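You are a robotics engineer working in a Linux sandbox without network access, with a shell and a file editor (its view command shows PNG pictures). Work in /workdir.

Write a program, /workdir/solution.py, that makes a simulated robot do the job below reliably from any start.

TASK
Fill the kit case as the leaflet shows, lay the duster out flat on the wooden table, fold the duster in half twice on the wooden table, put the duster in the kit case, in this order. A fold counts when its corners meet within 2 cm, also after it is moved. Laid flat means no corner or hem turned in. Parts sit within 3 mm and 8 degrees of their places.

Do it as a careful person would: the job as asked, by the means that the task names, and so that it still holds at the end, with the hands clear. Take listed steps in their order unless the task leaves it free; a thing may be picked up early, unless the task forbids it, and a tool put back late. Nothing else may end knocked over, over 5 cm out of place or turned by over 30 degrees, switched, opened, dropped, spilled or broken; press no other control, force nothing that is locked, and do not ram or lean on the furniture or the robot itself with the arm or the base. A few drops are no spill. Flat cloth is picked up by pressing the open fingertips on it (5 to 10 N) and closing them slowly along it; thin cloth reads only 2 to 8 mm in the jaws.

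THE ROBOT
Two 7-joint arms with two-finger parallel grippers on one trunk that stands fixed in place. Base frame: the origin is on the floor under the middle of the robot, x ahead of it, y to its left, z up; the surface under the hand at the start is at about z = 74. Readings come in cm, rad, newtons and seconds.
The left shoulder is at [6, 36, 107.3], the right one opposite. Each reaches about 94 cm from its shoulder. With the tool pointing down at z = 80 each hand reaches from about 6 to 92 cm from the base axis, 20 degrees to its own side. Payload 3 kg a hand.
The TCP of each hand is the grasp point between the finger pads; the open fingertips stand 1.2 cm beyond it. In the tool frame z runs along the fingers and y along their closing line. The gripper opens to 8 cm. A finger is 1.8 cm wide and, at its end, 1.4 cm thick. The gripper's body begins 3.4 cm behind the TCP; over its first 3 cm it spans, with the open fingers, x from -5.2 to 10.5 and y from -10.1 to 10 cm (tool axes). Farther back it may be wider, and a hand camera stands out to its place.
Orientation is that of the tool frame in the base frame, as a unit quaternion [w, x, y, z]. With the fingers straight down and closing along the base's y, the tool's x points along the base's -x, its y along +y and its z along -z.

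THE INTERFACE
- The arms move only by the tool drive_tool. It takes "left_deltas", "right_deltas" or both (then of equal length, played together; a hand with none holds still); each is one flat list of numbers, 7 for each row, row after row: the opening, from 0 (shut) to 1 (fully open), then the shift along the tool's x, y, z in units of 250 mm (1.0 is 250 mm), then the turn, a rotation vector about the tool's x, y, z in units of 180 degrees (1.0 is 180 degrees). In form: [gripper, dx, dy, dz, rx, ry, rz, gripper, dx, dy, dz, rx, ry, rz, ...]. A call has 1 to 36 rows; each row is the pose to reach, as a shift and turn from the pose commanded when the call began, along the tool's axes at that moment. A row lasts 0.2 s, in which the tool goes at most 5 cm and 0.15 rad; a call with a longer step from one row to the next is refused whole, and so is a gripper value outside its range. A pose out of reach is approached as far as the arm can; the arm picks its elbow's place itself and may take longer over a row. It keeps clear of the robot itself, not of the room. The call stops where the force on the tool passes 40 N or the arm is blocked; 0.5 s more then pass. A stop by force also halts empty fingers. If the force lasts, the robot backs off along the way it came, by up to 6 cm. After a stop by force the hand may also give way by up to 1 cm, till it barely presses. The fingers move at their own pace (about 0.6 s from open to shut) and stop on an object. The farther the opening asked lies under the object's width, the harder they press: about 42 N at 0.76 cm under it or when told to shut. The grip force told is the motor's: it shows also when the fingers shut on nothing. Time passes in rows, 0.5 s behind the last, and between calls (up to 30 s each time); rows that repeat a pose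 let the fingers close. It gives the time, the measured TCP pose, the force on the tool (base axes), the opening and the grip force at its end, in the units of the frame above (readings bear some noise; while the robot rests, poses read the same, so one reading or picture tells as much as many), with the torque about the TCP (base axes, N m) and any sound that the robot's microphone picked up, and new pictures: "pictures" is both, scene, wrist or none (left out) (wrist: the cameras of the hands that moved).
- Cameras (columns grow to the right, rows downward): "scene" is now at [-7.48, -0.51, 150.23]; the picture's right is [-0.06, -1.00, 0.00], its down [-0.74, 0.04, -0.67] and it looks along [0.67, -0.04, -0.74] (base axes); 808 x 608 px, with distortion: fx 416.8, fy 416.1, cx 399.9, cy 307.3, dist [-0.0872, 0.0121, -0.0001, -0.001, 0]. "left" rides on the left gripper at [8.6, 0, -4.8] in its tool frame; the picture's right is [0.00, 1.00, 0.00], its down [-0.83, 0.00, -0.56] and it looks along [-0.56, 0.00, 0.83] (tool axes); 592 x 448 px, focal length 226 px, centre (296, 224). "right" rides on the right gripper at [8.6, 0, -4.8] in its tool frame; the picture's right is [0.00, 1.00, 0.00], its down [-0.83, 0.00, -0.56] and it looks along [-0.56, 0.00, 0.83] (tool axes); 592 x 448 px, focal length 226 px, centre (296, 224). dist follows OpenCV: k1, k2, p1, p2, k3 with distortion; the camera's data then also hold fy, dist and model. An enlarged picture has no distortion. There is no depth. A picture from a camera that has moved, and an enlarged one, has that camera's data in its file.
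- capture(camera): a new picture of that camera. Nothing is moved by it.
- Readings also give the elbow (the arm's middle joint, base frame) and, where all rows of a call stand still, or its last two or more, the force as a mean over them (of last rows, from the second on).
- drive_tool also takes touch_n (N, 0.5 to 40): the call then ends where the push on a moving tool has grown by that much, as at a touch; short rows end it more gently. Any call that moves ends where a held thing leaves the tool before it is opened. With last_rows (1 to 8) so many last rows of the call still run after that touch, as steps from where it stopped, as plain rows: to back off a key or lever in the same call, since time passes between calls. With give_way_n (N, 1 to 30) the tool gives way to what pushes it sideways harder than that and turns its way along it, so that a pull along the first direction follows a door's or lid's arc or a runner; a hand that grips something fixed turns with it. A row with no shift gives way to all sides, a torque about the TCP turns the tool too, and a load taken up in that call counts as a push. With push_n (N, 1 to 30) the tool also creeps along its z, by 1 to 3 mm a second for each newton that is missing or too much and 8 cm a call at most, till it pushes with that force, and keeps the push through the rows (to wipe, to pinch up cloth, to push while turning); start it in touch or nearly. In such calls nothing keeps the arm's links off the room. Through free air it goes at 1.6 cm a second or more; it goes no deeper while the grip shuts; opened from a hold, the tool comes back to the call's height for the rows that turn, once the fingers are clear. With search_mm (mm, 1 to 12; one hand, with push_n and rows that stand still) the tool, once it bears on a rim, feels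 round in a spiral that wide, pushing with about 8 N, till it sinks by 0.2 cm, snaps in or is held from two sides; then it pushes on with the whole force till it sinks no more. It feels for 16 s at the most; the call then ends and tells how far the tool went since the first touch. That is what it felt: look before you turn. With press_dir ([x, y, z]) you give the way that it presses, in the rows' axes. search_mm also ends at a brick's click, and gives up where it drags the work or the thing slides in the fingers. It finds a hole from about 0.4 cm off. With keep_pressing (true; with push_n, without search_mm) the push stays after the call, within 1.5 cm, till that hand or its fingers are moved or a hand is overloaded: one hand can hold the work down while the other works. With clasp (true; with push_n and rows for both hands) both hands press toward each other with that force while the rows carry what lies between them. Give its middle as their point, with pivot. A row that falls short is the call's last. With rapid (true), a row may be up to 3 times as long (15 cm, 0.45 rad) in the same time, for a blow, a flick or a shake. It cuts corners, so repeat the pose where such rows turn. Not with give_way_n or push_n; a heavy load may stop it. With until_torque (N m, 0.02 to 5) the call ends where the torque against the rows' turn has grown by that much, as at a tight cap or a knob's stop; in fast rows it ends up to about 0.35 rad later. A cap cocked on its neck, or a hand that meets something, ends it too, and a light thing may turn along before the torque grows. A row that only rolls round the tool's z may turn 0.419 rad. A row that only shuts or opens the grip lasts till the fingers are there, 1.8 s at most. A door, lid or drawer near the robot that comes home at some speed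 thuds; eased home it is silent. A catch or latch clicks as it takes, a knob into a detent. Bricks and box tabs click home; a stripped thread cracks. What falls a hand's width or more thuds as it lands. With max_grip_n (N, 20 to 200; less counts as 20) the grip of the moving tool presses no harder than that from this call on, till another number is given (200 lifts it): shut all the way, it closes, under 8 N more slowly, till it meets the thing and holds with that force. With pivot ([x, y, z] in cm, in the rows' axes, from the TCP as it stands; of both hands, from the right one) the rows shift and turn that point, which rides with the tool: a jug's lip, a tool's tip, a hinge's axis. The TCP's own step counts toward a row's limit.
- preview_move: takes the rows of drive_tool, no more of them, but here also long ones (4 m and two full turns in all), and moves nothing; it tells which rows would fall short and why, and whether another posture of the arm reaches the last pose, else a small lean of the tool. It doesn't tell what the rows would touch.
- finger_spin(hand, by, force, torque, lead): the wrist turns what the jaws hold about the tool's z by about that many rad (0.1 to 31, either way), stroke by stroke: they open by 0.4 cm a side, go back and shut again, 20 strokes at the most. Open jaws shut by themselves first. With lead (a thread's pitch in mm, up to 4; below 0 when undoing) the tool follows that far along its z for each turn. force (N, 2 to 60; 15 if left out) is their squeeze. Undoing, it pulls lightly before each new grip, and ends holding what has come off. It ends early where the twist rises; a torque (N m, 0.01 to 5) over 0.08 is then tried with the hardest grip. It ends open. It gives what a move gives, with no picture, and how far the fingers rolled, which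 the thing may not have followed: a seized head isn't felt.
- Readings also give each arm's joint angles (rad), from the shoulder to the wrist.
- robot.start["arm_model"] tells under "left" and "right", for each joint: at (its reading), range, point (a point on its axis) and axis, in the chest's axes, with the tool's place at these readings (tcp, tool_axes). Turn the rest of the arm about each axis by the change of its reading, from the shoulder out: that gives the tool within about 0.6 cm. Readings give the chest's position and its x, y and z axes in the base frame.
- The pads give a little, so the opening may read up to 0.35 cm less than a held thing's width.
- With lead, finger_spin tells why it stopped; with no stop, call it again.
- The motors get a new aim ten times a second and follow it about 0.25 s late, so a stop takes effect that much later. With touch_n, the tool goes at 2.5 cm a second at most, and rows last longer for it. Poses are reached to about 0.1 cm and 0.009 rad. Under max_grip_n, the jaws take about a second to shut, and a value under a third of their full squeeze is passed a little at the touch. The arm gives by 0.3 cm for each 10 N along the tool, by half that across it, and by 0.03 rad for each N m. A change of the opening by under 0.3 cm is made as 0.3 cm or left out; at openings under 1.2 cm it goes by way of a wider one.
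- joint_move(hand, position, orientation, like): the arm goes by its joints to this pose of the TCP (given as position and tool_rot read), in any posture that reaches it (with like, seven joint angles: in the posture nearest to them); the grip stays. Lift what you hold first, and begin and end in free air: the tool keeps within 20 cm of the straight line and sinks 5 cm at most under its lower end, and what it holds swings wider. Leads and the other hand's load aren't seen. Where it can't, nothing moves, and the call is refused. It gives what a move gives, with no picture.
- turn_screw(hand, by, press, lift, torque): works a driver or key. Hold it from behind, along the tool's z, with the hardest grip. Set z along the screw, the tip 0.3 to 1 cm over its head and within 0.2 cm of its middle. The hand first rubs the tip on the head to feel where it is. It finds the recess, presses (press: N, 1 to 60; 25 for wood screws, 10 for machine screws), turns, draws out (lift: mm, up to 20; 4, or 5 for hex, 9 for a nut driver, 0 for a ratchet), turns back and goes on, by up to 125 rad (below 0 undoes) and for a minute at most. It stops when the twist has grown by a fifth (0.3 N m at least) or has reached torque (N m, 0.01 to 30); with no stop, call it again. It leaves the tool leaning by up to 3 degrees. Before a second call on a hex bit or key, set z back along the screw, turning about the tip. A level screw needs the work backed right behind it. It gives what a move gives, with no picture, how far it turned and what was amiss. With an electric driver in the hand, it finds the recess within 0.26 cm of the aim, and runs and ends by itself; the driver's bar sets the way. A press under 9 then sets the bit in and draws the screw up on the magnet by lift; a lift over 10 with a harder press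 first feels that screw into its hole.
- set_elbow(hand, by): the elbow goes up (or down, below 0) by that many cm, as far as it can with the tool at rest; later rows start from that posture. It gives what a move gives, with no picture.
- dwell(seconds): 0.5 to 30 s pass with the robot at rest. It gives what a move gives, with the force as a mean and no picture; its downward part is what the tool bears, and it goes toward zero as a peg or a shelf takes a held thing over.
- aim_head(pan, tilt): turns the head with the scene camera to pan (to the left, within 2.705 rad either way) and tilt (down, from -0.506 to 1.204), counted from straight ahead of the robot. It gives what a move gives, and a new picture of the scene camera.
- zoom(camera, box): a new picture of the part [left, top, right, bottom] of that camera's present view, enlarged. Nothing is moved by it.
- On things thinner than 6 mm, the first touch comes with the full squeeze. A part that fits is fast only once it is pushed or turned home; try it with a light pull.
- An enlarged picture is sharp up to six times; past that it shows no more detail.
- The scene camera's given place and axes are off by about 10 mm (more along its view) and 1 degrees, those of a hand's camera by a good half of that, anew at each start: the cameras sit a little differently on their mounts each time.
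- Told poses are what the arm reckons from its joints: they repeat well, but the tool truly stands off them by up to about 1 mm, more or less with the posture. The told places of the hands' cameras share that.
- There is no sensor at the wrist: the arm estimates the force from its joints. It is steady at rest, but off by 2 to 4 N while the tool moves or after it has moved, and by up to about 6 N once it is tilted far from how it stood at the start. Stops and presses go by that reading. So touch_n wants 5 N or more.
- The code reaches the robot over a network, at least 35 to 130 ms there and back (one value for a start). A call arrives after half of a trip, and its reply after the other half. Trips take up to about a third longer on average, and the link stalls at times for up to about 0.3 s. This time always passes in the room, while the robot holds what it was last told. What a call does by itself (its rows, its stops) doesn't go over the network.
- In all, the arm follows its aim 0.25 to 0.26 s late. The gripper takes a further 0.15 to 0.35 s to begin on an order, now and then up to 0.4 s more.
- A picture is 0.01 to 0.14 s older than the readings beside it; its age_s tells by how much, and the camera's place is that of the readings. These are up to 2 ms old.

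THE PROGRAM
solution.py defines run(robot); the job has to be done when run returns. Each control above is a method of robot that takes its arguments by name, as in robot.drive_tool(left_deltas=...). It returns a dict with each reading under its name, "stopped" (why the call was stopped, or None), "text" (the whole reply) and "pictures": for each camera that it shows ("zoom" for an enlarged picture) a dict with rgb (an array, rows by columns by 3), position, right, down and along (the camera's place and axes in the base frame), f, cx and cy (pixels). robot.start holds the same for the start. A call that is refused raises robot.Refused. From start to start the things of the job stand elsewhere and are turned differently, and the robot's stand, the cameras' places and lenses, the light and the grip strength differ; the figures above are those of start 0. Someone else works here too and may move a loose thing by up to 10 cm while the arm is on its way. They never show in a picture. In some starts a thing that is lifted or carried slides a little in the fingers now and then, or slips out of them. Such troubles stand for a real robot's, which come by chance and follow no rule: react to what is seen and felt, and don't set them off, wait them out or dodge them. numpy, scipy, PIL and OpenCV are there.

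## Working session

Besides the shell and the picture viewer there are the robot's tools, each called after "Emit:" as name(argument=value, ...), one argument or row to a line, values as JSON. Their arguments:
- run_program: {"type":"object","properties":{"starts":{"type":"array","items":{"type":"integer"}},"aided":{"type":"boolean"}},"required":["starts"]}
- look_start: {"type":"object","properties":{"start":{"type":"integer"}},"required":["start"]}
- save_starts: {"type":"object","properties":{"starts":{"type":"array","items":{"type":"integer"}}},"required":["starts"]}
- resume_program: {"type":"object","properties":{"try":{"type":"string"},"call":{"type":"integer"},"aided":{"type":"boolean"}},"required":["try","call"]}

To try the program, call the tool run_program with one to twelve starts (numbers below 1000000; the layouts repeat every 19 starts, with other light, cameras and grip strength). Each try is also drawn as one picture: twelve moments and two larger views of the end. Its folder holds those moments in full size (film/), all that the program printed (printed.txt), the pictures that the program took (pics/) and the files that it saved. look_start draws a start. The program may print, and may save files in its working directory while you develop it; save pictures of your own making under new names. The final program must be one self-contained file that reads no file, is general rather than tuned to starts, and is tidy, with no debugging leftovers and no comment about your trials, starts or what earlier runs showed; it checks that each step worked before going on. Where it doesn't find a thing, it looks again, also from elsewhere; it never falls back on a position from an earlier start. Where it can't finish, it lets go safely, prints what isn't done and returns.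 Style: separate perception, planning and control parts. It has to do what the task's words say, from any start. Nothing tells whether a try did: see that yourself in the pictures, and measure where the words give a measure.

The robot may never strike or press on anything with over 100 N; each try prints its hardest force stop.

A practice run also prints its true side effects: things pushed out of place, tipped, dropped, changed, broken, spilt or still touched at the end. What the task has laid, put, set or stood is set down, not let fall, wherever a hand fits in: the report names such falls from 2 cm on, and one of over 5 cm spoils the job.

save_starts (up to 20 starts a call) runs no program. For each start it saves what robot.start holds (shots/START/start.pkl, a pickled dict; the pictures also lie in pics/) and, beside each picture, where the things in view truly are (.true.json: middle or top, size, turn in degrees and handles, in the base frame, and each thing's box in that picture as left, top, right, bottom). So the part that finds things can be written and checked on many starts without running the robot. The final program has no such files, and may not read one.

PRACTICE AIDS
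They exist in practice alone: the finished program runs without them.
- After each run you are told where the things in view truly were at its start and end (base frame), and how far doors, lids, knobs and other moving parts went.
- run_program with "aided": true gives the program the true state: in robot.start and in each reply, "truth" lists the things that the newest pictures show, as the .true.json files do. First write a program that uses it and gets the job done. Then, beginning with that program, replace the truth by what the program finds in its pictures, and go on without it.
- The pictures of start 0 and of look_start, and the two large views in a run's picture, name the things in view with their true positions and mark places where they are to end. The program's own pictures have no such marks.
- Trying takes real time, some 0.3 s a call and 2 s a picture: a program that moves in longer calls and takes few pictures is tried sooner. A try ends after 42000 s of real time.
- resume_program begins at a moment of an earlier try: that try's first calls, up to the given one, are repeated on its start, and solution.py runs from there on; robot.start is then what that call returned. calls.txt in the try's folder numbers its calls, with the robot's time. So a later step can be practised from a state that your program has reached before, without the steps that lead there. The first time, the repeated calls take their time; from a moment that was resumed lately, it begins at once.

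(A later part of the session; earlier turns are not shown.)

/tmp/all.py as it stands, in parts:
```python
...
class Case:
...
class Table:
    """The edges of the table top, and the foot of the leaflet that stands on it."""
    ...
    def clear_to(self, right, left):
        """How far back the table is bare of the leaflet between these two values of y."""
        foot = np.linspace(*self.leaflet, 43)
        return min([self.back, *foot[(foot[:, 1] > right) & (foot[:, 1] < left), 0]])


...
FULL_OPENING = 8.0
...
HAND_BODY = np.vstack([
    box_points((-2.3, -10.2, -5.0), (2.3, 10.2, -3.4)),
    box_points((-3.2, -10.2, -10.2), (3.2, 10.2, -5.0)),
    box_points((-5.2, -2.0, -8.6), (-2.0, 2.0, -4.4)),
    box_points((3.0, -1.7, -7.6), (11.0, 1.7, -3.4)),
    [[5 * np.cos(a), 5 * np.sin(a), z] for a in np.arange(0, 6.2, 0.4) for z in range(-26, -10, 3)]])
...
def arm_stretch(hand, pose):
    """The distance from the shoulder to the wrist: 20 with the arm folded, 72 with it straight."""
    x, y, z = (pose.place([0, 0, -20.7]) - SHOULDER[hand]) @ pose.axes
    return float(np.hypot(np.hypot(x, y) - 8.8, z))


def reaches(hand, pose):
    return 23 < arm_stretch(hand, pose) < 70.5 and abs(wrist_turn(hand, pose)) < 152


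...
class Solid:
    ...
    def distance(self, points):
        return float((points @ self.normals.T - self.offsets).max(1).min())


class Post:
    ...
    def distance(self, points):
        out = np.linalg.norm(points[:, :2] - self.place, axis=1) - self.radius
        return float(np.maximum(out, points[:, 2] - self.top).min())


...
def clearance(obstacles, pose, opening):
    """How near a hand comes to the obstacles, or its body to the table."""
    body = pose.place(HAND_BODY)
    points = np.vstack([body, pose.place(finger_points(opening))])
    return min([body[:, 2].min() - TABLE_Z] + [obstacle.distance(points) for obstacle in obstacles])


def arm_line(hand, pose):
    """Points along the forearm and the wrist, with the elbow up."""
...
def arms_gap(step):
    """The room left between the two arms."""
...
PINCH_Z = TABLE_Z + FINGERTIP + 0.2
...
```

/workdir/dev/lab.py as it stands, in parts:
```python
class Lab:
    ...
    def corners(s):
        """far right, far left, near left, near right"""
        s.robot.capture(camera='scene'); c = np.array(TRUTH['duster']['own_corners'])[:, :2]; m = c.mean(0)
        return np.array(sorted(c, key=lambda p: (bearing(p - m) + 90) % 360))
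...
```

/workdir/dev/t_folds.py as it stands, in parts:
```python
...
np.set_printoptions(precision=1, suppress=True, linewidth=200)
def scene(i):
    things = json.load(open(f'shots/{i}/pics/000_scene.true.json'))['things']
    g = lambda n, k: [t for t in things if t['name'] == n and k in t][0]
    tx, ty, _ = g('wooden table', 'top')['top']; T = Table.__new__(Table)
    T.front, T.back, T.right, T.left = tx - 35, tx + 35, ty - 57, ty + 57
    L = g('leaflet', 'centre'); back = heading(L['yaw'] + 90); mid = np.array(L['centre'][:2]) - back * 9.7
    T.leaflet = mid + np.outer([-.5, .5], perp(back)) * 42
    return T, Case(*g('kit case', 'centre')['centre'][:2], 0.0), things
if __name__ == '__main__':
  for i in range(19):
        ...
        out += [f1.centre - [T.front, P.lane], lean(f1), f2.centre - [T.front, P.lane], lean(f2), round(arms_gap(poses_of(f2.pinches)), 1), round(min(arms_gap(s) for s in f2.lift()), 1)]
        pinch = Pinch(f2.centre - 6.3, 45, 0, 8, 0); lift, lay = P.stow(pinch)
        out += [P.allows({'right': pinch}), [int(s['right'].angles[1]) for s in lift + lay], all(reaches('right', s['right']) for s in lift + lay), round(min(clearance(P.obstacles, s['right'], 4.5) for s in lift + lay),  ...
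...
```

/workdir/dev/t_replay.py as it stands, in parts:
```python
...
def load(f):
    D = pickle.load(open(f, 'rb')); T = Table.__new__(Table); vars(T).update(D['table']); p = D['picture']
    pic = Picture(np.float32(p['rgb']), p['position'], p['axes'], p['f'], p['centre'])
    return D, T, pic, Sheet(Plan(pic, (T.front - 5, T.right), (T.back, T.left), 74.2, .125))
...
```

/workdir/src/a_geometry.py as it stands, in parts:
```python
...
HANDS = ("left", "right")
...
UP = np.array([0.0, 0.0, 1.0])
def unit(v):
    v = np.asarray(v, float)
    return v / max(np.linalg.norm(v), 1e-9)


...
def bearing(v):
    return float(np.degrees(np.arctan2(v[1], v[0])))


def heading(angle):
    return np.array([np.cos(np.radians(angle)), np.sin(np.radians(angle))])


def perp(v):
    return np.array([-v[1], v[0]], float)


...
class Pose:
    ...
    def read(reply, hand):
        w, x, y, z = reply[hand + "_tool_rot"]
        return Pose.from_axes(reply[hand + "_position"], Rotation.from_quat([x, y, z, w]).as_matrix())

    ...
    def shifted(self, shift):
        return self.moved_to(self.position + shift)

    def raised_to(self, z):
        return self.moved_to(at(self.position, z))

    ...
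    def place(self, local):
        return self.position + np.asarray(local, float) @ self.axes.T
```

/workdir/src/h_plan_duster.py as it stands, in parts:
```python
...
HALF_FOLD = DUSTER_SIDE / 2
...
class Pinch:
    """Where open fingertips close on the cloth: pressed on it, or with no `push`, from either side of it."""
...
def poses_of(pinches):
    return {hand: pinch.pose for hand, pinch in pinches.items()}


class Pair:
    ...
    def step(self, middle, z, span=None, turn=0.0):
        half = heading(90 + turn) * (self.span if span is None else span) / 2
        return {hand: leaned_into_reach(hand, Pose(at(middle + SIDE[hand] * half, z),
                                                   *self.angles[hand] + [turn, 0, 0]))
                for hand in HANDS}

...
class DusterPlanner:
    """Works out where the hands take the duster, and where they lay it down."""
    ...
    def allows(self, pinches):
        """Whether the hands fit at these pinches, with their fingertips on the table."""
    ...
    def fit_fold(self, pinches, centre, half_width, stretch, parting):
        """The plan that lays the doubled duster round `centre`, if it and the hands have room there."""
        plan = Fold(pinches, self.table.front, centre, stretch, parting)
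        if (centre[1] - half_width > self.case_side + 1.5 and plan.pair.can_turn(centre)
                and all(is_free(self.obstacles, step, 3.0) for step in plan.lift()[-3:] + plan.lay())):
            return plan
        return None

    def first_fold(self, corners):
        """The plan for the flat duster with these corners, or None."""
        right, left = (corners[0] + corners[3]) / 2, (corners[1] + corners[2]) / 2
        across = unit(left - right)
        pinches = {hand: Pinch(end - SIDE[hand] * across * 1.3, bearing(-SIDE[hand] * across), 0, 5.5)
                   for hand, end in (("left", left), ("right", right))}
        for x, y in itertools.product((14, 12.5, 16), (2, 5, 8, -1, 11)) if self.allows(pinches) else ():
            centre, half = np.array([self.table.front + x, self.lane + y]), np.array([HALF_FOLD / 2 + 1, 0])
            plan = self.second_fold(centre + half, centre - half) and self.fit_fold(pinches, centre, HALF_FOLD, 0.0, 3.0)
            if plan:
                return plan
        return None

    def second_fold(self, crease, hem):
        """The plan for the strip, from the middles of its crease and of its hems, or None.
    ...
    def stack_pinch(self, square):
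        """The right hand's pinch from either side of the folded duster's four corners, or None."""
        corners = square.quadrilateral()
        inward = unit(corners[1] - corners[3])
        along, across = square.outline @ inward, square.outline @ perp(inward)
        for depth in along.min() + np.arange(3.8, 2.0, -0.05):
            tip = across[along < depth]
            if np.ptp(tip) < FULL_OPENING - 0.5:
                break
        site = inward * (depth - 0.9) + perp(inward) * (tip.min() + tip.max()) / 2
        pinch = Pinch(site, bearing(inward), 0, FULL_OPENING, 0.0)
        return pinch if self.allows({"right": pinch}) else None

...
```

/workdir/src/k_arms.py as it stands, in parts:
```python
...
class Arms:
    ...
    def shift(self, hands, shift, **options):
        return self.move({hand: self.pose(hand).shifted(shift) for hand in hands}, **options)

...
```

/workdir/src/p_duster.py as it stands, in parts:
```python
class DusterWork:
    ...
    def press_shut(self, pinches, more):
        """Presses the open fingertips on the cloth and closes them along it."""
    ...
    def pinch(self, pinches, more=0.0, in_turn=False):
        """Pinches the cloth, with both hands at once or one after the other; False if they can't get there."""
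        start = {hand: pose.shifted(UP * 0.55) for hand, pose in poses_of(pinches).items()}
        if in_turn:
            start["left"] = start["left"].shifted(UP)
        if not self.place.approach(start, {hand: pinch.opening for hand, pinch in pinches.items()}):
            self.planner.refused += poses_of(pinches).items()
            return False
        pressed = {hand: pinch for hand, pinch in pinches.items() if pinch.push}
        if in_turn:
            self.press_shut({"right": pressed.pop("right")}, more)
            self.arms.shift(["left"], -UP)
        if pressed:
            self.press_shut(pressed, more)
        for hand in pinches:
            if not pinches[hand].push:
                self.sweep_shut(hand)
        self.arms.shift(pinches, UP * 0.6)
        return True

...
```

```bash
cd /workdir && python3 -c "
import pickle
L=pickle.load(open('dev/layouts.pkl','rb'))
for i in sorted(L): print(i, sorted(L[i].keys()))
import pprint; pprint.pprint(L[0])
" | cut -c1-260 | head -150
```

```text
0 ['cleaning cartridge', 'contact fluid bottle', 'dust brush', 'duster', 'kit case', 'kit case_top', 'leaflet', 'polish tin', 'swab tube', 'wooden table_top']
1 ['cleaning cartridge', 'contact fluid bottle', 'dust brush', 'duster', 'kit case_top', 'polish tin', 'swab tube', 'wooden table_top']
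2 ['cleaning cartridge', 'contact fluid bottle', 'dust brush', 'duster', 'kit case', 'kit case_top', 'leaflet', 'polish tin', 'swab tube', 'wooden table_top']
3 ['cleaning cartridge', 'contact fluid bottle', 'dust brush', 'duster', 'kit case', 'kit case_top', 'polish tin', 'swab tube', 'wooden table_top']
4 ['cleaning cartridge', 'contact fluid bottle', 'dust brush', 'duster', 'kit case', 'kit case_top', 'leaflet', 'polish tin', 'swab tube', 'wooden table_top']
5 ['cleaning cartridge', 'contact fluid bottle', 'dust brush', 'duster', 'kit case_top', 'polish tin', 'swab tube', 'wooden table_top']
6 ['cleaning cartridge', 'contact fluid bottle', 'dust brush', 'duster', 'kit case', 'kit case_top', 'leaflet', 'polish tin', 'swab tube', 'wooden table_top']
7 ['cleaning cartridge', 'contact fluid bottle', 'dust brush', 'duster', 'kit case', 'kit case_top', 'polish tin', 'swab tube', 'wooden table_top']
8 ['cleaning cartridge', 'contact fluid bottle', 'dust brush', 'duster', 'kit case', 'kit case_top', 'leaflet', 'polish tin', 'swab tube', 'wooden table_top']
9 ['cleaning cartridge', 'contact fluid bottle', 'dust brush', 'duster', 'kit case', 'kit case_top', 'polish tin', 'swab tube', 'wooden table_top']
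10 ['cleaning cartridge', 'contact fluid bottle', 'dust brush', 'duster', 'kit case', 'kit case_top', 'polish tin', 'swab tube', 'wooden table_top']
11 ['cleaning cartridge', 'contact fluid bottle', 'dust brush', 'duster', 'kit case_top', 'leaflet', 'polish tin', 'swab tube', 'wooden table_top']
12 ['cleaning cartridge', 'contact fluid bottle', 'dust brush', 'duster', 'kit case', 'kit case_top', 'leaflet', 'polish tin', 'swab tube', 'wooden table_top']
13 ['cleaning cartridge', 'contact fluid bottle', 'dust brush', 'duster', 'kit case', 'kit case_top', 'leaflet', 'polish tin', 'swab tube', 'wooden table_top']
14 ['cleaning cartridge', 'contact fluid bottle', 'dust brush', 'duster', 'kit case', 'kit case_top', 'leaflet', 'polish tin', 'swab tube', 'wooden table_top']
15 ['cleaning cartridge', 'contact fluid bottle', 'dust brush', 'duster', 'kit case', 'kit case_top', 'leaflet', 'polish tin', 'swab tube', 'wooden table_top']
16 ['cleaning cartridge', 'contact fluid bottle', 'dust brush', 'duster', 'kit case', 'kit case_top', 'polish tin', 'swab tube', 'wooden table_top']
17 ['cleaning cartridge', 'contact fluid bottle', 'dust brush', 'duster', 'kit case', 'kit case_top', 'leaflet', 'polish tin', 'swab tube', 'wooden table_top']
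18 ['cleaning cartridge', 'contact fluid bottle', 'dust brush', 'duster', 'kit case', 'kit case_top', 'polish tin', 'swab tube', 'wooden table_top']
{'cleaning cartridge': {'box': [0, 228, 58, 277],
                        'centre': [83.7, -44.5, 77.3],
                        'foot_top_z': [74.0, 80.6],
                        'name': 'cleaning cartridge',
                        'size': [5.8, 1.7, 6.6],
                        'tilt': 0,
                        'yaw': -151.0},
 'contact fluid bottle': {'centre': [50.6, -56.9, 78.3],
                          'foot_top_z': [74.0, 82.6],
                          'name': 'contact fluid bottle',
                          'size': [3.1, 3.1, 8.6],
                          'tilt': 0,
                          'yaw': -3.0},
 'dust brush': {'centre': [64.4, -53.1, 77.8],
                'foot_top_z': [74.0, 81.6],
                'name': 'dust brush',
                'size': [1.9, 1.9, 7.6],
                'tilt': 0,
                'yaw': -86.0},
 'duster': {'box': [412, 0, 579, 184],
            'centre': [63.3, 26.4, 76.1],
            'corners': [[51.3, 28.1, 74.8],
                        [65.8, 17.2, 75.7],
                        [71.8, 19.9, 74.3],
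                        [66.7, 36.3, 76.2]],
            'lies_open': 0.21,
            'name': 'duster',
            'own_corners': [[58.1, 19.7, 74.2],
                            [51.3, 28.1, 74.8],
                            [67.1, 22.5, 79.4],
                            [64.8, 20.5, 74.1]],
            'top_z': 80.1},
 'kit case': {'box': [0, 0, 135, 177],
              'centre': [55.0, -34.0, 76.0],
              'foot_top_z': [74.0, 78.0],
              'name': 'kit case',
              'size': [21.6, 30.0, 4.0],
              'tilt': 0,
              'yaw': -90.0},
 'kit case_top': {'name': 'kit case',
                  'size': [20.6, 20.4],
                  'top': [50.7, -34.0, 74.4],
                  'yaw': 90.0},
 'leaflet': {'box': [0, 210, 333, 427],
             'centre': [87.5, -15.6, 87.3],
             'foot_top_z': [74.0, 100.5],
             'name': 'leaflet',
             'size': [42.0, 19.3, 26.5],
             'tilt': 0,
             'yaw': -93.0},
 'polish tin': {'centre': [42.2, -56.1, 76.8],
                'foot_top_z': [74.0, 79.6],
                'name': 'polish tin',
                'size': [3.7, 3.7, 5.6],
                'tilt': 0,
                'yaw': 97.0},
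 'swab tube': {'centre': [69.2, -50.6, 78.3],
               'foot_top_z': [74.0, 82.6],
               'name': 'swab tube',
               'size': [2.4, 2.4, 8.6],
               'tilt': 0,
               'yaw': 2.0},
 'wooden table_top': {'name': 'wooden table',
                      'size': [112.0, 68.0],
                      'top': [70.0, -6.5, 74.0],
                      'yaw': 90.0}}
```

```bash
cd /workdir && cat > /tmp/ed.py <<'EOF'
s=open('dev/t_folds.py').read()
a=s.index('def scene(i):'); b=s.index("if __name__")
s=s[:a]+'''import pickle
LAY = pickle.load(open('dev/layouts.pkl', 'rb'))
def scene(i):
    things = LAY[i]
    tx, ty, _ = things['wooden table_top']['top']; T = Table.__new__(Table)
    T.front, T.back, T.right, T.left = tx - 35, tx + 35, ty - 57, ty + 57
    L = things.get('leaflet', dict(centre=[T.front + 50, ty - 8], yaw=-90)); back = heading(L['yaw'] + 90); mid = np.array(L['centre'][:2]) - back * 9.7
    T.leaflet = mid + np.outer([-.5, .5], perp(back)) * 42
    return T, Case(tx - 15, ty - 27.5, 0.0), things
'''+s[b:]
open('dev/t_folds.py','w').write(s)
EOF
python3 /tmp/ed.py && python3 dev/t_folds.py
```

```text
0 35.0 -6.5 [14.  2.] [72, 72, 59] [15.  2.] [64, 64, 47] 3.3 2.3 True [24, 45, 32, 50, 50, 45, 30, 10, 2] True 0.3 0.2
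1 35.0 -16.5 [14.  2.] [72, 72, 59] [15.  2.] [64, 64, 47] 3.3 2.3 True [24, 45, 32, 50, 50, 45, 30, 10, 2] True 0.3 0.1
2 30.0 -11.5 [14.  2.] [73, 72, 59] [15.  2.] [64, 64, 47] 4.5 3.5 True [24, 45, 42, 50, 50, 45, 30, 10, 2] True 0.3 0.1Traceback (most recent call last):
  File "/workdir/dev/t_folds.py", line 21, in <module>
    out += [f1.centre - [T.front, P.lane], lean(f1), f2.centre - [T.front, P.lane], lean(f2), round(arms_gap(poses_of(f2.pinches)), 1), round(min(arms_gap(s) for s in f2.lift()), 1)]
                                                     ^^^^^^^^^
AttributeError: 'NoneType' object has no attribute 'centre'
```

```bash
cd /workdir && cat > /tmp/t.py <<'EOF'
exec(open('dev/t_folds.py').read().split("if __name__")[0])
for i in range(19):
    T, case, _ = scene(i); P = DusterPlanner(T, case)
    out=[]
    for x in (12.5,14,16):
      for y in (-1,2,5,8):
        centre=np.array([T.front+x,P.lane+y]); crease=centre+[8.3,0]; hem=centre-[8.3,0]; inward=unit(crease-hem)
        pinches = {"right": Pinch(hem + inward * 1.7, bearing(inward), -18, FULL_OPENING, 10.0),
                       "left": Pinch(crease - inward * 1.55, bearing(-inward), -18, 6.8, 10.0)}
        st=poses_of(pinches)
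        why=''.join(c for c,ok in (('r',reaches('right',st['right'])),('l',reaches('left',st['left'])),('c',min(clearance(P.obstacles,p,8) for p in st.values())>.5)) if not ok)
        out.append(f"{min(arms_gap({h: p.raised_to(z) for h,p in st.items()}) for z in (PINCH_Z,92)):.1f}{why}")
    print(i,T.front,round(P.lane,1),round(T.clear_to(P.lane-5,P.lane+10)-T.front,1),*out)
EOF
python3 /tmp/t.py
```

```text
0 35.0 0.0 43.4 2.8 2.2 1.5 0.9 2.5 1.8 1.2 0.5 2.0 1.4 0.7 0.1
1 35.0 0.0 40.3 2.8 2.2 1.5 0.9 2.5 1.8 1.2 0.5 2.0 1.4 0.7 0.1
2 30.0 0.0 36.8 4.0 3.4 2.7 2.0 3.7 3.0 2.3 1.7 3.2 2.5 1.9 1.2
3 40.0 1.8 40.3 1.3 0.6 -0.0 -0.7 1.0 0.3 -0.4 -1.1 0.5 -0.2 -1.0 -1.7
4 30.0 0.0 37.9 4.0 3.4 2.7 2.0 3.7 3.0 2.3 1.7 3.2 2.5 1.9 1.2
5 30.0 0.0 70.0 4.0 3.4 2.7 2.0 3.7 3.0 2.3 1.7 3.2 2.5 1.9 1.2
6 40.0 1.8 43.1 1.3 0.6 -0.0 -0.7 1.0 0.3 -0.4 -1.1 0.5 -0.2 -1.0 -1.7
7 45.0 0.0 40.3 0.6 -0.2 -0.9 -1.7 0.2 -0.5 -1.3 -2.1 -0.2 -1.0 -1.8 -2.6
8 30.0 1.8 41.7 3.6 3.0 2.3 1.6 3.3 2.6 1.9 1.2 2.8 2.1 1.5 0.8
9 40.0 0.0 40.3 1.7 1.0 0.4 -0.3 1.4 0.7 0.0 -0.7 0.9 0.2 -0.5 -1.2
10 35.0 0.0 40.3 2.8 2.2 1.5 0.9 2.5 1.8 1.2 0.5 2.0 1.4 0.7 0.1
11 35.0 0.0 40.8 2.8 2.2 1.5 0.9 2.5 1.8 1.2 0.5 2.0 1.4 0.7 0.1
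12 30.0 0.0 38.3 4.0 3.4 2.7 2.0 3.7 3.0 2.3 1.7 3.2 2.5 1.9 1.2
13 30.0 0.0 41.7 4.0 3.4 2.7 2.0 3.7 3.0 2.3 1.7 3.2 2.5 1.9 1.2
14 40.0 1.8 41.7 1.3 0.6 -0.0 -0.7 1.0 0.3 -0.4 -1.1 0.5 -0.2 -1.0 -1.7
15 25.0 0.0 38.1 5.3 4.6 3.9 3.1 4.9 4.2 3.5 2.8 4.4 3.7 3.0 2.3
16 40.0 1.8 40.3 1.3 0.6 -0.0 -0.7 1.0 0.3 -0.4 -1.1 0.5 -0.2 -1.0 -1.7
17 25.0 0.0 47.0 5.3 4.6 3.9 3.1 4.9 4.2 3.5 2.8 4.4 3.7 3.0 2.3
18 40.0 1.8 40.3 1.3 0.6 -0.0 -0.7 1.0 0.3 -0.4 -1.1 0.5 -0.2 -1.0 -1.7
```

```bash
cd /workdir && cat dev/c20.py; grep -v PREVIEW runs/046*/log.txt | cut -c1-250 | head -50; cat > /tmp/t.py <<'EOF'
exec(open('dev/t_folds.py').read().split("if __name__")[0])
def gaps(step):
    lines = [arm_line(hand, step[hand]) for hand in HANDS]
    left, right = (step[hand].place(HAND_BODY[::3]) for hand in HANDS)
    return np.array([spatial.distance.cdist(*lines).min() - 14,
                     spatial.distance.cdist(left, right).min() - 0.5,
                     spatial.distance.cdist(left, lines[1]).min() - 7,
                     spatial.distance.cdist(right, lines[0]).min() - 7])
for x in (52.5,59):
  for y in (-1,4):
    centre=np.array([x,y]); crease=centre+[8.3,0]; hem=centre-[8.3,0]; inward=unit(crease-hem)
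    for a,b in (('right','left'),('left','right')):
        pinches = {a: Pinch(hem + inward * 1.7, bearing(inward), -18, FULL_OPENING, 10.0),
                       b: Pinch(crease - inward * 1.55, bearing(-inward), -18, 6.8, 10.0)}
        st=poses_of(pinches)
        print(x,y,a,gaps(st),gaps({h: p.raised_to(92) for h,p in st.items()}))
EOF
python3 /tmp/t.py
```

```text
SETUP = START6
def edge_pose(site, yaw, pitch, z):
    p = Pose((0, 0, 0), yaw, pitch); e = p.place([-0.9 * np.sign(pitch), 0, FINGERTIP])
    return p.moved_to(at(site, TABLE_Z + z) - e)
def truth(lab, tag):
    lab.robot.capture(camera='scene'); log(tag, 'call', lab.robot.n, TRUTH['duster']['own_corners'], mismatch(), TRUTH['duster']['top_z'], [lab.arms.width(h) for h in HANDS])
def close(arms, hands, o, push):
    P = arms.poses(hands); sh = (1, 1, 1, .85, .7, .55, .4, .2, 0, 0)
    rows = [{h: p.shifted(p.axes[:, 1] * .03 * (k % 2)) for h, p in P.items()} for k in range(len(sh))]
    if not arms.send(rows, [{h: o * s for h in hands} for s in sh], push_n=push, max_grip_n=200): arms.jaws(hands, 0.0)
def rolled(step, most):
    for roll in np.arange(most, -1, -2.0):
        s = {h: p.turned([0, 1, 0], roll) for h, p in step.items()}
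        if min(clearance([], p, 0) for p in s.values()) > 0.8: break
    return s
def lay(lab, arms, X, y, roll):
    F = lab.place.table.front; pair = Pair(arms.poses()); L = 14.2
    step = lambda x, h, r: rolled(pair.step(np.array([x, y]), h), r)
    arms.move(*pair.swing(np.array([F, y]), 74 + L + 3, 74 + L + 3), pace=2.2); truth(lab, 'HANG')
    arms.move(step(F + .5, 74 + L + 1.5, roll), pace=2.2); truth(lab, 'ROLLED'); lab.snap('left', 'rolled', (100, 100, 492, 394)); lab.scene(np.array([F, y, 82]), 'hang', 16)
    end = X + 4.9
    log(arms.move(step(F + .5, 74 + L - 3.6, roll), step(F + 9, 74 + L - 3.8, roll), pace=1.6)); truth(lab, 'IN'); lab.snap('left', 'in', (100, 100, 492, 394))
    log(arms.move(*[step(x, z, roll) for x, z in np.linspace((F + 9, 74 + L - 3.8), (end, 76.3), 6)[1:-1]], {h: resting(p, 8.0, TABLE_Z + .5) for h, p in step(end, 76, 0).items()}, pace=1.6))
    lab.snap('left', 'down'); truth(lab, 'DOWN')
    P = arms.poses(); n = 6
    arms.send([{h: p.shifted([4.5 * (k + 1) / n, 0, 0]) for h, p in P.items()} for k in range(n)], [{h: 8 * (k + 1) / n for h in HANDS} for k in range(n)])
    truth(lab, 'OPEN'); arms.shift(HANDS, np.array([1.5, 0, 5]), pace=1.0)
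    return lab.top('fold2', (X, y), spots=[(X - 8, y + 8)])
def experiment(lab, arms):
    crease, hem, inside, stroke, o, pitch = np.array([61.3, 3.7]), np.array([45.1, 3.7]), 0.3, 1.3, 8.0, -20
    u = unit(crease - hem); way = bearing(u)
    E = lambda d, z: {'left': edge_pose(hem + u * d, way, pitch, z), 'right': edge_pose(crease - u * 0.7, way + 180, -15, max(z, 1.2))}
    assert lab.place.approach(E(-1.0, 0.5), o)
    arms.move(E(-1.0, 0.25), E(stroke, 0.25), pace=0.4); arms.move(E(stroke, 1.5), E(inside, 1.5), E(inside, 0.7), pace=0.8)
    close(arms, HANDS, o, 9); truth(lab, 'SHUT')
    lay(lab, arms, 55, 3, 70)
   #2 t=310.2 r26  l [44.43  3.71 84.06] a=[  0 -20   0] F=[ 0 -1  2] w=7.94 e=3 | r [60.04  3.62 83.82] a=[180 -15   0] F=[-2  0  1] w=8.0 e=-6 
   #3 t=311.2 r2  l [44.44  3.57 78.36] a=[  0 -20   0] F=[-2  0  2] w=7.94 e=3 | r [59.98  3.79 79.18] a=[-180  -15    0] F=[0 0 4] w=8.0 e=-6 
   #4 t=312.1 r2  l [44.59  3.83 75.99] a=[  0 -20   0] F=[-2  0  2] w=7.94 e=4 | r [60.1   3.68 76.57] a=[-180  -15    0] F=[1 0 0] w=8.0 e=-6 
   #5 t=314.1 r7  l [46.77  3.64 75.69] a=[  0 -20   0] F=[-2  0  1] w=7.94 e=4 | r [60.01  3.63 76.57] a=[-180  -15    0] F=[-2  0  0] w=8.0 e=-6 
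   #6 t=315.7 r5  l [45.91  3.74 76.08] a=[  0 -20   0] F=[ 0 -1  3] w=7.94 e=4 | r [60.1   3.77 76.6 ] a=[180 -15   0] F=[-1  1  0] w=8.0 e=-6 
   #7 t=326.4 r10 {'push_n': 9, 'max_grip_n': 200} l [46.23  3.65 75.62] a=[  0 -20   0] F=[1 0 9] w=0.35 e=4 | r [59.79  3.89 75.56] a=[-180  -15    0] F=[-2  2  8] w=0.64 e=-6 
SHUT call 8 [[46.1, 17.2, 74.1], [45.7, 17.3, 74.2], [46.4, -9.8, 74.2], [46.9, -10.0, 74.1]] [ 0.4 27.  27.2 27.1 27.3  0.5] 77.3 [0.35, 0.64]
   #9 t=331.9 r23  l [39.91  9.77 90.91] a=[-91 -20   0] F=[ 0 -2  1] w=0.32 e=-1 | r [39.95 -3.81 90.83] a=[ 89 -14   0] F=[-1  2  0] w=0.42 e=0 
HANG call 10 [[41.0, 8.2, 74.6], [42.5, 10.5, 77.7], [38.3, 10.5, 76.5], [39.1, 8.7, 74.8]] [4.1 4.  2.  4.4 4.8 2.6] 92.6 [0.32, 0.42]
   #11 t=335.0 r12  l [40.51  9.77 89.77] a=[-72  -8 -72] F=[-1 -1  1] w=0.32 e=1 | r [40.47 -3.77 89.8 ] a=[76 -4 70] F=[0 2 0] w=0.38 e=-7 
ROLLED call 12 [[38.9, 7.9, 74.5], [39.2, 8.4, 75.0], [36.0, 10.5, 77.5], [37.3, 8.5, 75.5]] [0.8 4.9 2.  4.6 2.  3.1] 90.7 [0.32, 0.38]
   #16 t=337.9 r10  l [49.04  9.79 84.41] a=[-72  -8 -71] F=[-1 -2 -1] w=0.32 e=1 | r [48.99 -3.8  84.3 ] a=[76 -4 70] F=[0 2 1] w=0.38 e=-6 
True
IN call 17 [[40.1, 9.4, 74.1], [42.0, 10.3, 74.2], [42.3, 11.1, 74.1], [40.2, 9.3, 74.3]] [2.1 2.8 0.2 0.9 2.1 2.8] 85.3 [0.32, 0.38]
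   #19 t=341.6 r14  l [59.84  9.82 75.96] a=[-91 -20   0] F=[-1 -1  2] w=0.32 e=-2 | r [59.95 -3.74 76.21] a=[ 89 -15   0] F=[-4  2  6] w=0.45 e=-3 
True
DOWN call 21 [[46.1, 9.0, 74.1], [47.8, 10.1, 74.2], [48.0, 10.9, 74.1], [46.2, 8.8, 74.3]] [2.  2.7 0.3 0.8 2.1 2.8] 78.0 [0.32, 0.45]
   #22 t=343.5 r6  l [64.35  9.87 75.86] a=[-91 -20   0] F=[0 0 1] w=8.0 e=-3 | r [64.39 -3.81 75.85] a=[ 89 -15   0] F=[0 1 1] w=8.0 e=-3 
OPEN call 23 [[46.5, 8.8, 74.1], [48.3, 10.0, 74.1], [48.2, 10.7, 74.1], [46.5, 8.7, 74.3]] [2.2 2.5 0.2 0.7 2.2 2.6] 76.9 [8.0, 8.0]
   #24 t=345.4 r6  l [65.83  9.88 80.9 ] a=[-91 -20   0] F=[-1  0 -1] w=8.0 e=-3 | r [65.87 -3.83 80.86] a=[ 89 -15   0] F=[-2 -1  0] w=8.0 e=-2 
   #25 t=346.3 r2  l [65.81  9.88 87.93] a=[-91 -20   0] F=[ 0 -1  1] w=8.0 e=-2 | r [65.89 -3.82 87.91] a=[ 89 -15   0] F=[-1  0  2] w=8.0 e=-2 
   #27 t=350.2 r16  l [ 53.06   3.01 106.06] a=[ 0 25  0] F=[-1  0 -1] w=8.0 e=-4 | r [ 40.12 -35.07 108.13] a=[0 0 0] F=[-1 -1  0] w=8.0 e=0 
TOP fold2 [[46.5, 8.8, 74.1], [48.3, 10.0, 74.1], [48.2, 10.7, 74.1], [46.5, 8.7, 74.3]] [2.2 2.5 0.2 0.7 2.2 2.6] 76.9
52.5 -1 right [ 2.7  6.4 10.   4.6] [ 1.7  6.4 10.   3.8]
52.5 -1 left [ 2.5  6.4  4.5 10. ] [ 1.3  6.4  3.3 10. ]
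52.5 4 right [ 2.2  6.4 10.   4.1] [ 0.6  6.4 10.   2.6]
52.5 4 left [ 3.1  6.4  5.1 10. ] [ 2.3  6.4  4.4 10. ]
59 -1 right [ 0.8  6.4 10.   2.8] [ 0.2  6.4 10.   2.3]
59 -1 left [ 0.6  6.4  2.6 10. ] [-0.3  6.4  1.8 10. ]
59 4 right [ 0.2  6.4 10.   2.1] [-1.1  6.4 10.   0.9]
59 4 left [ 1.2  6.4  3.3 10. ] [ 0.9  6.4  3.3 10. ]
```

```bash
cd /workdir && cat dev/c19.py; grep -v PREVIEW runs/045*/log.txt | cut -c1-230 | head -40
```

```text
SETUP = START6
R = ['right']
def truth(lab, tag):
    lab.robot.capture(camera='scene'); log(tag, 'call', lab.robot.n, TRUTH['duster']['own_corners'], mismatch(), TRUTH['duster']['top_z'], lab.arms.width('right'), lab.arms.pose('right').position)
    return np.array(TRUTH['duster']['own_corners'])
def press(lab, arms, floor, back, low):
    p = arms.pose('right'); u = at(heading(p.yaw), 0)
    arms.move({'right': p.raised_to(floor + 6.5)}, pace=2); lab.snap('right', 'up', (146, 100, 446, 325))
    for b in back:
        q = p.shifted(u * b)
        arms.move({'right': q.raised_to(floor + 6.5)}, opening=0.0)
        arms.move({'right': q.raised_to(floor + 1.2 + low)}, pace=1.0); truth(lab, 'PRESS')
        arms.move({'right': q.raised_to(floor + 6.5)}, pace=1.5); truth(lab, 'AFTER')
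    lab.snap('right', 'pressed', (146, 100, 446, 325))
def experiment(lab, arms):
    u = heading(-45); p = arms.pose('right'); truth(lab, 'SHUT')
    T = lab.place.case.place(TRAY_MIDDLE)[:2]; d = heading(-135)
    arms.move({'right': Pose(p.position + at(u * 2, 6), -45, 25)}, pace=1.5); truth(lab, 'LIFT')
    arms.move({'right': Pose(p.position + at(u * 7, 14), -45, 45)}, {'right': Pose(p.position + at(u * 15, 25), -45, 55)}, pace=2.0); truth(lab, 'HANG')
    lab.scene(arms.pose('right').position - UP * 10, 'hang', 18)
    P = lambda s, z, pitch: {'right': leaned_into_reach('right', Pose(at(T + d * s, TRAY_Z + z), 45, pitch))}
    arms.move(P(-9, 26, 50), pace=2.0); truth(lab, 'OVER'); lab.scene(arms.pose('right').position - UP * 10, 'hang', 18)
    arms.move(P(-9, 21, 50), P(-3, 16, 45), pace=1.2); lab.scene(at(T, 80), 'mid', 16)
    arms.move(P(3.5, 9.5, 30), P(9.4, 3.0, 10), P(9.4, 1.5, 3), pace=1.2); truth(lab, 'LOW')
    arms.jaws(R, 4.5, 3); truth(lab, 'OPEN'); lab.snap('right', 'open', (146, 170, 446, 395))
    press(lab, arms, TRAY_Z, [0.0], 1.0)
    lab.top('tray', T, 'right', spots=[T + d * 11])
SHUT call 1 [[47.5, 10.4, 75.4], [48.0, 9.8, 74.2], [46.9, 10.7, 77.2], [47.6, 10.2, 75.2]] [1.4 1.9 0.3 3.3 1.1 2.2] 77.7 0.48 [48.44  9.49 75.26]
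   #2 t=377.0 r5  r [49.89  7.98 81.29] a=[-45  25   0] F=[-2  1  0] w=0.58 e=-6 
LIFT call 3 [[49.1, 8.8, 82.0], [49.2, 9.1, 79.7], [49.3, 8.5, 83.9], [49.0, 8.6, 81.6]] [2.3 1.9 0.5 4.2 2.  2.3] 83.9 0.58 [49.89  7.98 81.29]
   #4 t=380.1 r12  r [ 59.06  -1.01 100.19] a=[-45  55   0] F=[-2  0 -1] w=0.58 e=-7 
HANG call 5 [[58.6, -0.6, 101.3], [57.9, 0.6, 99.3], [59.5, -1.5, 102.8], [58.4, -0.6, 101.0]] [2.4 2.  0.4 4.4 2.1 2.3] 102.8 0.58 [ 59.06  -1.01 100.19]
   #8 t=383.5 r13  r [ 62.01 -22.73 100.35] a=[45 50  0] F=[0 0 1] w=0.54 e=-5 
OVER call 9 [[61.5, -23.2, 101.4], [60.2, -23.6, 99.4], [61.9, -22.0, 103.1], [61.6, -23.3, 101.2]] [2.4 2.1 0.2 4.4 2.3 2.3] 103.1 0.54 [ 62.01 -22.73 100.35]
   #12 t=386.7 r12  r [ 57.76 -26.79  90.46] a=[45 45  0] F=[ 1  0 -1] w=0.54 e=-8 
   #15 t=391.2 r18  r [ 49.05 -35.66  75.99] a=[45  3  0] F=[-2  0  1] w=0.54 e=-10 
LOW call 16 [[48.2, -36.5, 76.1], [48.3, -35.4, 74.5], [47.4, -36.6, 78.0], [48.4, -36.5, 76.0]] [1.9 2.1 0.2 3.8 1.9 2.2] 78.3 0.54 [ 49.05 -35.66  75.99]
   #17 t=397.8 r3  r [ 49.04 -35.67  75.86] a=[45  3  0] F=[ 0 -1  1] w=4.45 e=-10 
OPEN call 18 [[48.1, -37.2, 75.1], [47.4, -34.1, 74.5], [48.4, -37.7, 76.5], [48.7, -37.4, 75.4]] [3.2 1.5 0.7 4.2 3.7 1.2] 77.9 4.45 [ 49.04 -35.67  75.86]
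   #20 t=399.1 r3  r [ 49.04 -35.76  80.97] a=[45  3  0] F=[ 0 -1  1] w=4.45 e=-8 
   #22 t=400.6 r1  r [ 49.03 -35.68  80.83] a=[45  3  0] F=[0 0 1] w=0.0 e=-8 
   #23 t=402.1 r5  r [ 49.02 -35.63  76.66] a=[45  4  0] F=[-1  1  0] w=0.0 e=-10 
PRESS call 24 [[48.3, -37.1, 74.5], [47.6, -34.5, 74.5], [48.1, -37.5, 74.9], [48.8, -38.1, 74.5]] [2.7 0.6 1.1 3.1 3.8 1. ] 77.4 0.0 [ 49.02 -35.63  76.66]
   #25 t=403.4 r3  r [ 49.05 -35.69  80.85] a=[45  3  0] F=[-1 -1  0] w=0.0 e=-9 
AFTER call 26 [[48.2, -37.2, 74.6], [47.7, -34.5, 74.5], [48.1, -37.6, 75.0], [48.9, -37.9, 74.5]] [2.7 0.6 1.  3.2 3.6 1. ] 77.4 0.0 [ 49.05 -35.69  80.85]
   #28 t=404.5 r2  r [ 49.07 -35.74  88.02] a=[45  3  0] F=[-2  0 -1] w=0.0 e=-2 
   #30 t=406.1 set_elbow left 2 
   #31 t=409.0 r8  l [ 40.    35.12 108.02] a=[0 0 0] F=[ 0 -1  0] w=8.0 e=-1 | r [ 53.69 -29.05 105.98] a=[ 0 25  0] F=[-1  0  1] w=8.0 e=-5 
TOP tray [[48.2, -37.2, 74.6], [47.7, -34.5, 74.5], [48.1, -37.6, 75.0], [48.9, -37.9, 74.5]] [2.7 0.6 1.  3.2 3.6 1. ] 77.4
```

```bash
cd /workdir && cat > /tmp/ed.py <<'EOF'
s=open('src/h_plan_duster.py').read()
s=s.replace('''            pinches = {"right": Pinch(hem + inward * 1.7, bearing(inward), -18, FULL_OPENING, 10.0),
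                       "left": Pinch(crease - inward * 1.55, bearing(-inward), -lean, 6.8, 10.0)}''','''            pinches = {"left": Pinch(hem + inward * 1.7, bearing(inward), -18, FULL_OPENING, 10.0),
                       "right": Pinch(crease - inward * 1.55, bearing(-inward), -lean, 6.8, 10.0)}''')
s=s.replace('''        for x, y in itertools.product((14, 12.5, 16), (2, 5, 8, -1, 11)) if self.allows(pinches) else ():
            centre, half = np.array([self.table.front + x, self.lane + y]), np.array([HALF_FOLD / 2 + 1, 0])
            plan = self.second_fold(centre + half, centre - half) and self.fit_fold(pinches, centre, HALF_FOLD, 0.0, 3.0)
            if plan:
                return plan
        return None
''','''        for x, y in itertools.product((14, 12.5, 16), (4, 7, 10, 1, 13)) if self.allows(pinches) else ():
            centre = np.array([self.table.front + x, self.lane + y])
            if all(self.second_fold(centre + [HALF_FOLD / 2 + off, off], centre - [HALF_FOLD / 2 - off, 0])
                   for off in (-1, 1)):
                plan = self.fit_fold(pinches, centre, HALF_FOLD, 0.0, 3.0)
                if plan:
                    return plan
        return None
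''')
s=s.replace("inward = unit(corners[1] - corners[3])","inward = unit(corners[0] - corners[2])")
open('src/h_plan_duster.py','w').write(s)
s=open('src/p_duster.py').read()
s=s.replace('''start["left"] = start["left"].shifted(UP)''','''start["right"] = start["right"].shifted(UP)''')
s=s.replace('''            self.press_shut({"right": pressed.pop("right")}, more)
            self.arms.shift(["left"], -UP)''','''            self.press_shut({"left": pressed.pop("left")}, more)
            self.arms.shift(["right"], -UP)''')
open('src/p_duster.py','w').write(s)
s=open('dev/t_folds.py').read()
s=s.replace("Pinch(f2.centre - 6.3, 45, 0, 8, 0)","Pinch(f2.centre + [-6.3, 6.3], -45, 0, 8, 0)")
open('dev/t_folds.py','w').write(s)
EOF
python3 /tmp/ed.py && python3 dev/t_folds.py
```

```text
0 35.0 -6.5 [14.  4.] [72, 72, 59] [15.  2.] [64, 64, 47] 4.1 3.6 True [24, 45, 50, 50, 50, 45, 30, 10, 2] True 0.3 0.2
1 35.0 -16.5 [14.  4.] [72, 72, 59] [15.  2.] [64, 64, 47] 4.1 3.6 True [24, 45, 50, 50, 50, 45, 30, 10, 2] True 0.3 0.2
2 30.0 -11.5 [14.  4.] [72, 72, 59] [15.  2.] [64, 64, 47] 5.2 4.8 True [24, 45, 50, 50, 50, 45, 30, 10, 2] True 0.3 0.2
3 40.0 -1.5 [14.  4.] [72, 72, 59] [15.  2.] [64, 64, 47] 2.9 2.8 True [24, 45, 50, 50, 50, 45, 30, 10, 2] True 0.3 0.2
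4 30.0 -11.5 [14.  4.] [72, 72, 59] [15.  2.] [64, 64, 47] 5.2 4.8 True [24, 45, 50, 50, 50, 45, 30, 10, 2] True 0.3 0.2
5 30.0 -21.5 [14.  4.] [72, 72, 59] [15.  2.] [64, 64, 47] 5.2 4.8 True [24, 45, 50, 50, 50, 45, 30, 10, 2] True 0.3 0.2
6 40.0 -1.5 [14.  4.] [72, 72, 59] [15.  2.] [64, 64, 47] 2.9 2.8 True [24, 45, 50, 50, 50, 45, 30, 10, 2] True 0.3 0.2
7 45.0 -6.5 0.4
8 30.0 -1.5 [14.  4.] [72, 72, 59] [15.  2.] [64, 64, 47] 5.4 5.1 True [24, 45, 50, 50, 50, 45, 30, 10, 2] True 0.3 0.2
9 40.0 -6.5 [14.  7.] [72, 72, 59] [15.  2.] [64, 64, 47] 3.1 3.1 True [24, 45, 50, 50, 50, 45, 30, 10, 2] True 0.3 0.2
10 35.0 -6.5 [14.  4.] [72, 72, 59] [15.  2.] [64, 64, 47] 4.1 3.6 True [24, 45, 50, 50, 50, 45, 30, 10, 2] True 0.3 0.2
11 35.0 -11.5 [14.  4.] [72, 72, 59] [15.  2.] [64, 64, 47] 4.1 3.6 True [24, 45, 50, 50, 50, 45, 30, 10, 2] True 0.3 0.2
12 30.0 -11.5 [14.  4.] [72, 72, 59] [15.  2.] [64, 64, 47] 5.2 4.8 True [24, 45, 50, 50, 50, 45, 30, 10, 2] True 0.3 0.2
13 30.0 -21.5 [14.  4.] [72, 72, 59] [15.  2.] [64, 64, 47] 5.2 4.8 True [24, 45, 50, 50, 50, 45, 30, 10, 2] True 0.3 0.2
14 40.0 -1.5 [14.  4.] [72, 72, 59] [15.  2.] [64, 64, 47] 2.9 2.8 True [24, 45, 50, 50, 50, 45, 30, 10, 2] True 0.3 0.2
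15 25.0 -6.5 [14.  4.] [75, 72, 59] [15.  2.] [72, 64, 47] 6.2 5.1 True [24, 45, 50, 50, 50, 45, 30, 12, 6] True 0.0 0.2
16 40.0 -1.5 [14.  4.] [72, 72, 59] [15.  2.] [64, 64, 47] 2.9 2.8 True [24, 45, 50, 50, 50, 45, 30, 10, 2] True 0.3 0.2
17 25.0 -16.5 [14.  4.] [75, 72, 59] [15.  2.] [72, 64, 47] 6.2 5.1 True [24, 45, 50, 50, 50, 45, 30, 10, 2] True 0.3 0.2
18 40.0 -1.5 [14.  4.] [72, 72, 59] [15.  2.] [64, 64, 47] 2.9 2.8 True [24, 45, 50, 50, 50, 45, 30, 10, 2] True 0.3 0.2
```

```bash
cd /workdir && cat > /tmp/t.py <<'EOF'
exec(open('dev/t_folds.py').read().split("if __name__")[0])
for i in (7,):
    T, case, _ = scene(i); P = DusterPlanner(T, case)
    for x in (11.5,12.5,13.5,15):
      out=[]
      for y in (2,5,8,11,14):
        centre=np.array([T.front+x,P.lane+y]); crease=centre+[8.3,0]; hem=centre-[8.3,0]; inward=unit(crease-hem)
        pinches = {"left": Pinch(hem + inward * 1.7, bearing(inward), -18, FULL_OPENING, 10.0),
                       "right": Pinch(crease - inward * 1.55, bearing(-inward), -18, 6.8, 10.0)}
        st=poses_of(pinches)
        why=''.join(c for c,ok in (('r',reaches('right',st['right'])),('l',reaches('left',st['left'])),('c',min(clearance(P.obstacles,p,8) for p in st.values())>.5)) if not ok)
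        out.append(f"{[round(arms_gap({h: p.raised_to(z) for h,p in st.items()}),1) for z in (PINCH_Z,92)]}{why} {arm_stretch('right',st['right']):.0f}")
      print(x,*out)
EOF
python3 /tmp/t.py
```

```text
11.5 [1.7, 1.0] 67 [2.1, 1.7] 68 [2.5, 2.2] 70 [2.9, 2.6]r 72 [3.3, 3.1]r 73
12.5 [1.4, 0.8] 68 [1.8, 1.5] 69 [2.2, 1.9]r 71 [2.6, 2.3]r 72 [3.1, 3.0]r 74
13.5 [1.1, 0.6] 68 [1.5, 1.2] 70 [1.9, 1.6]r 72 [2.5, 2.1]r 73 [3.0, 2.8]r 75
15 [0.7, 0.3] 70 [1.0, 0.7]r 71 [1.6, 1.2]r 73 [2.3, 1.9]r 74 [2.8, 2.6]r 76
```

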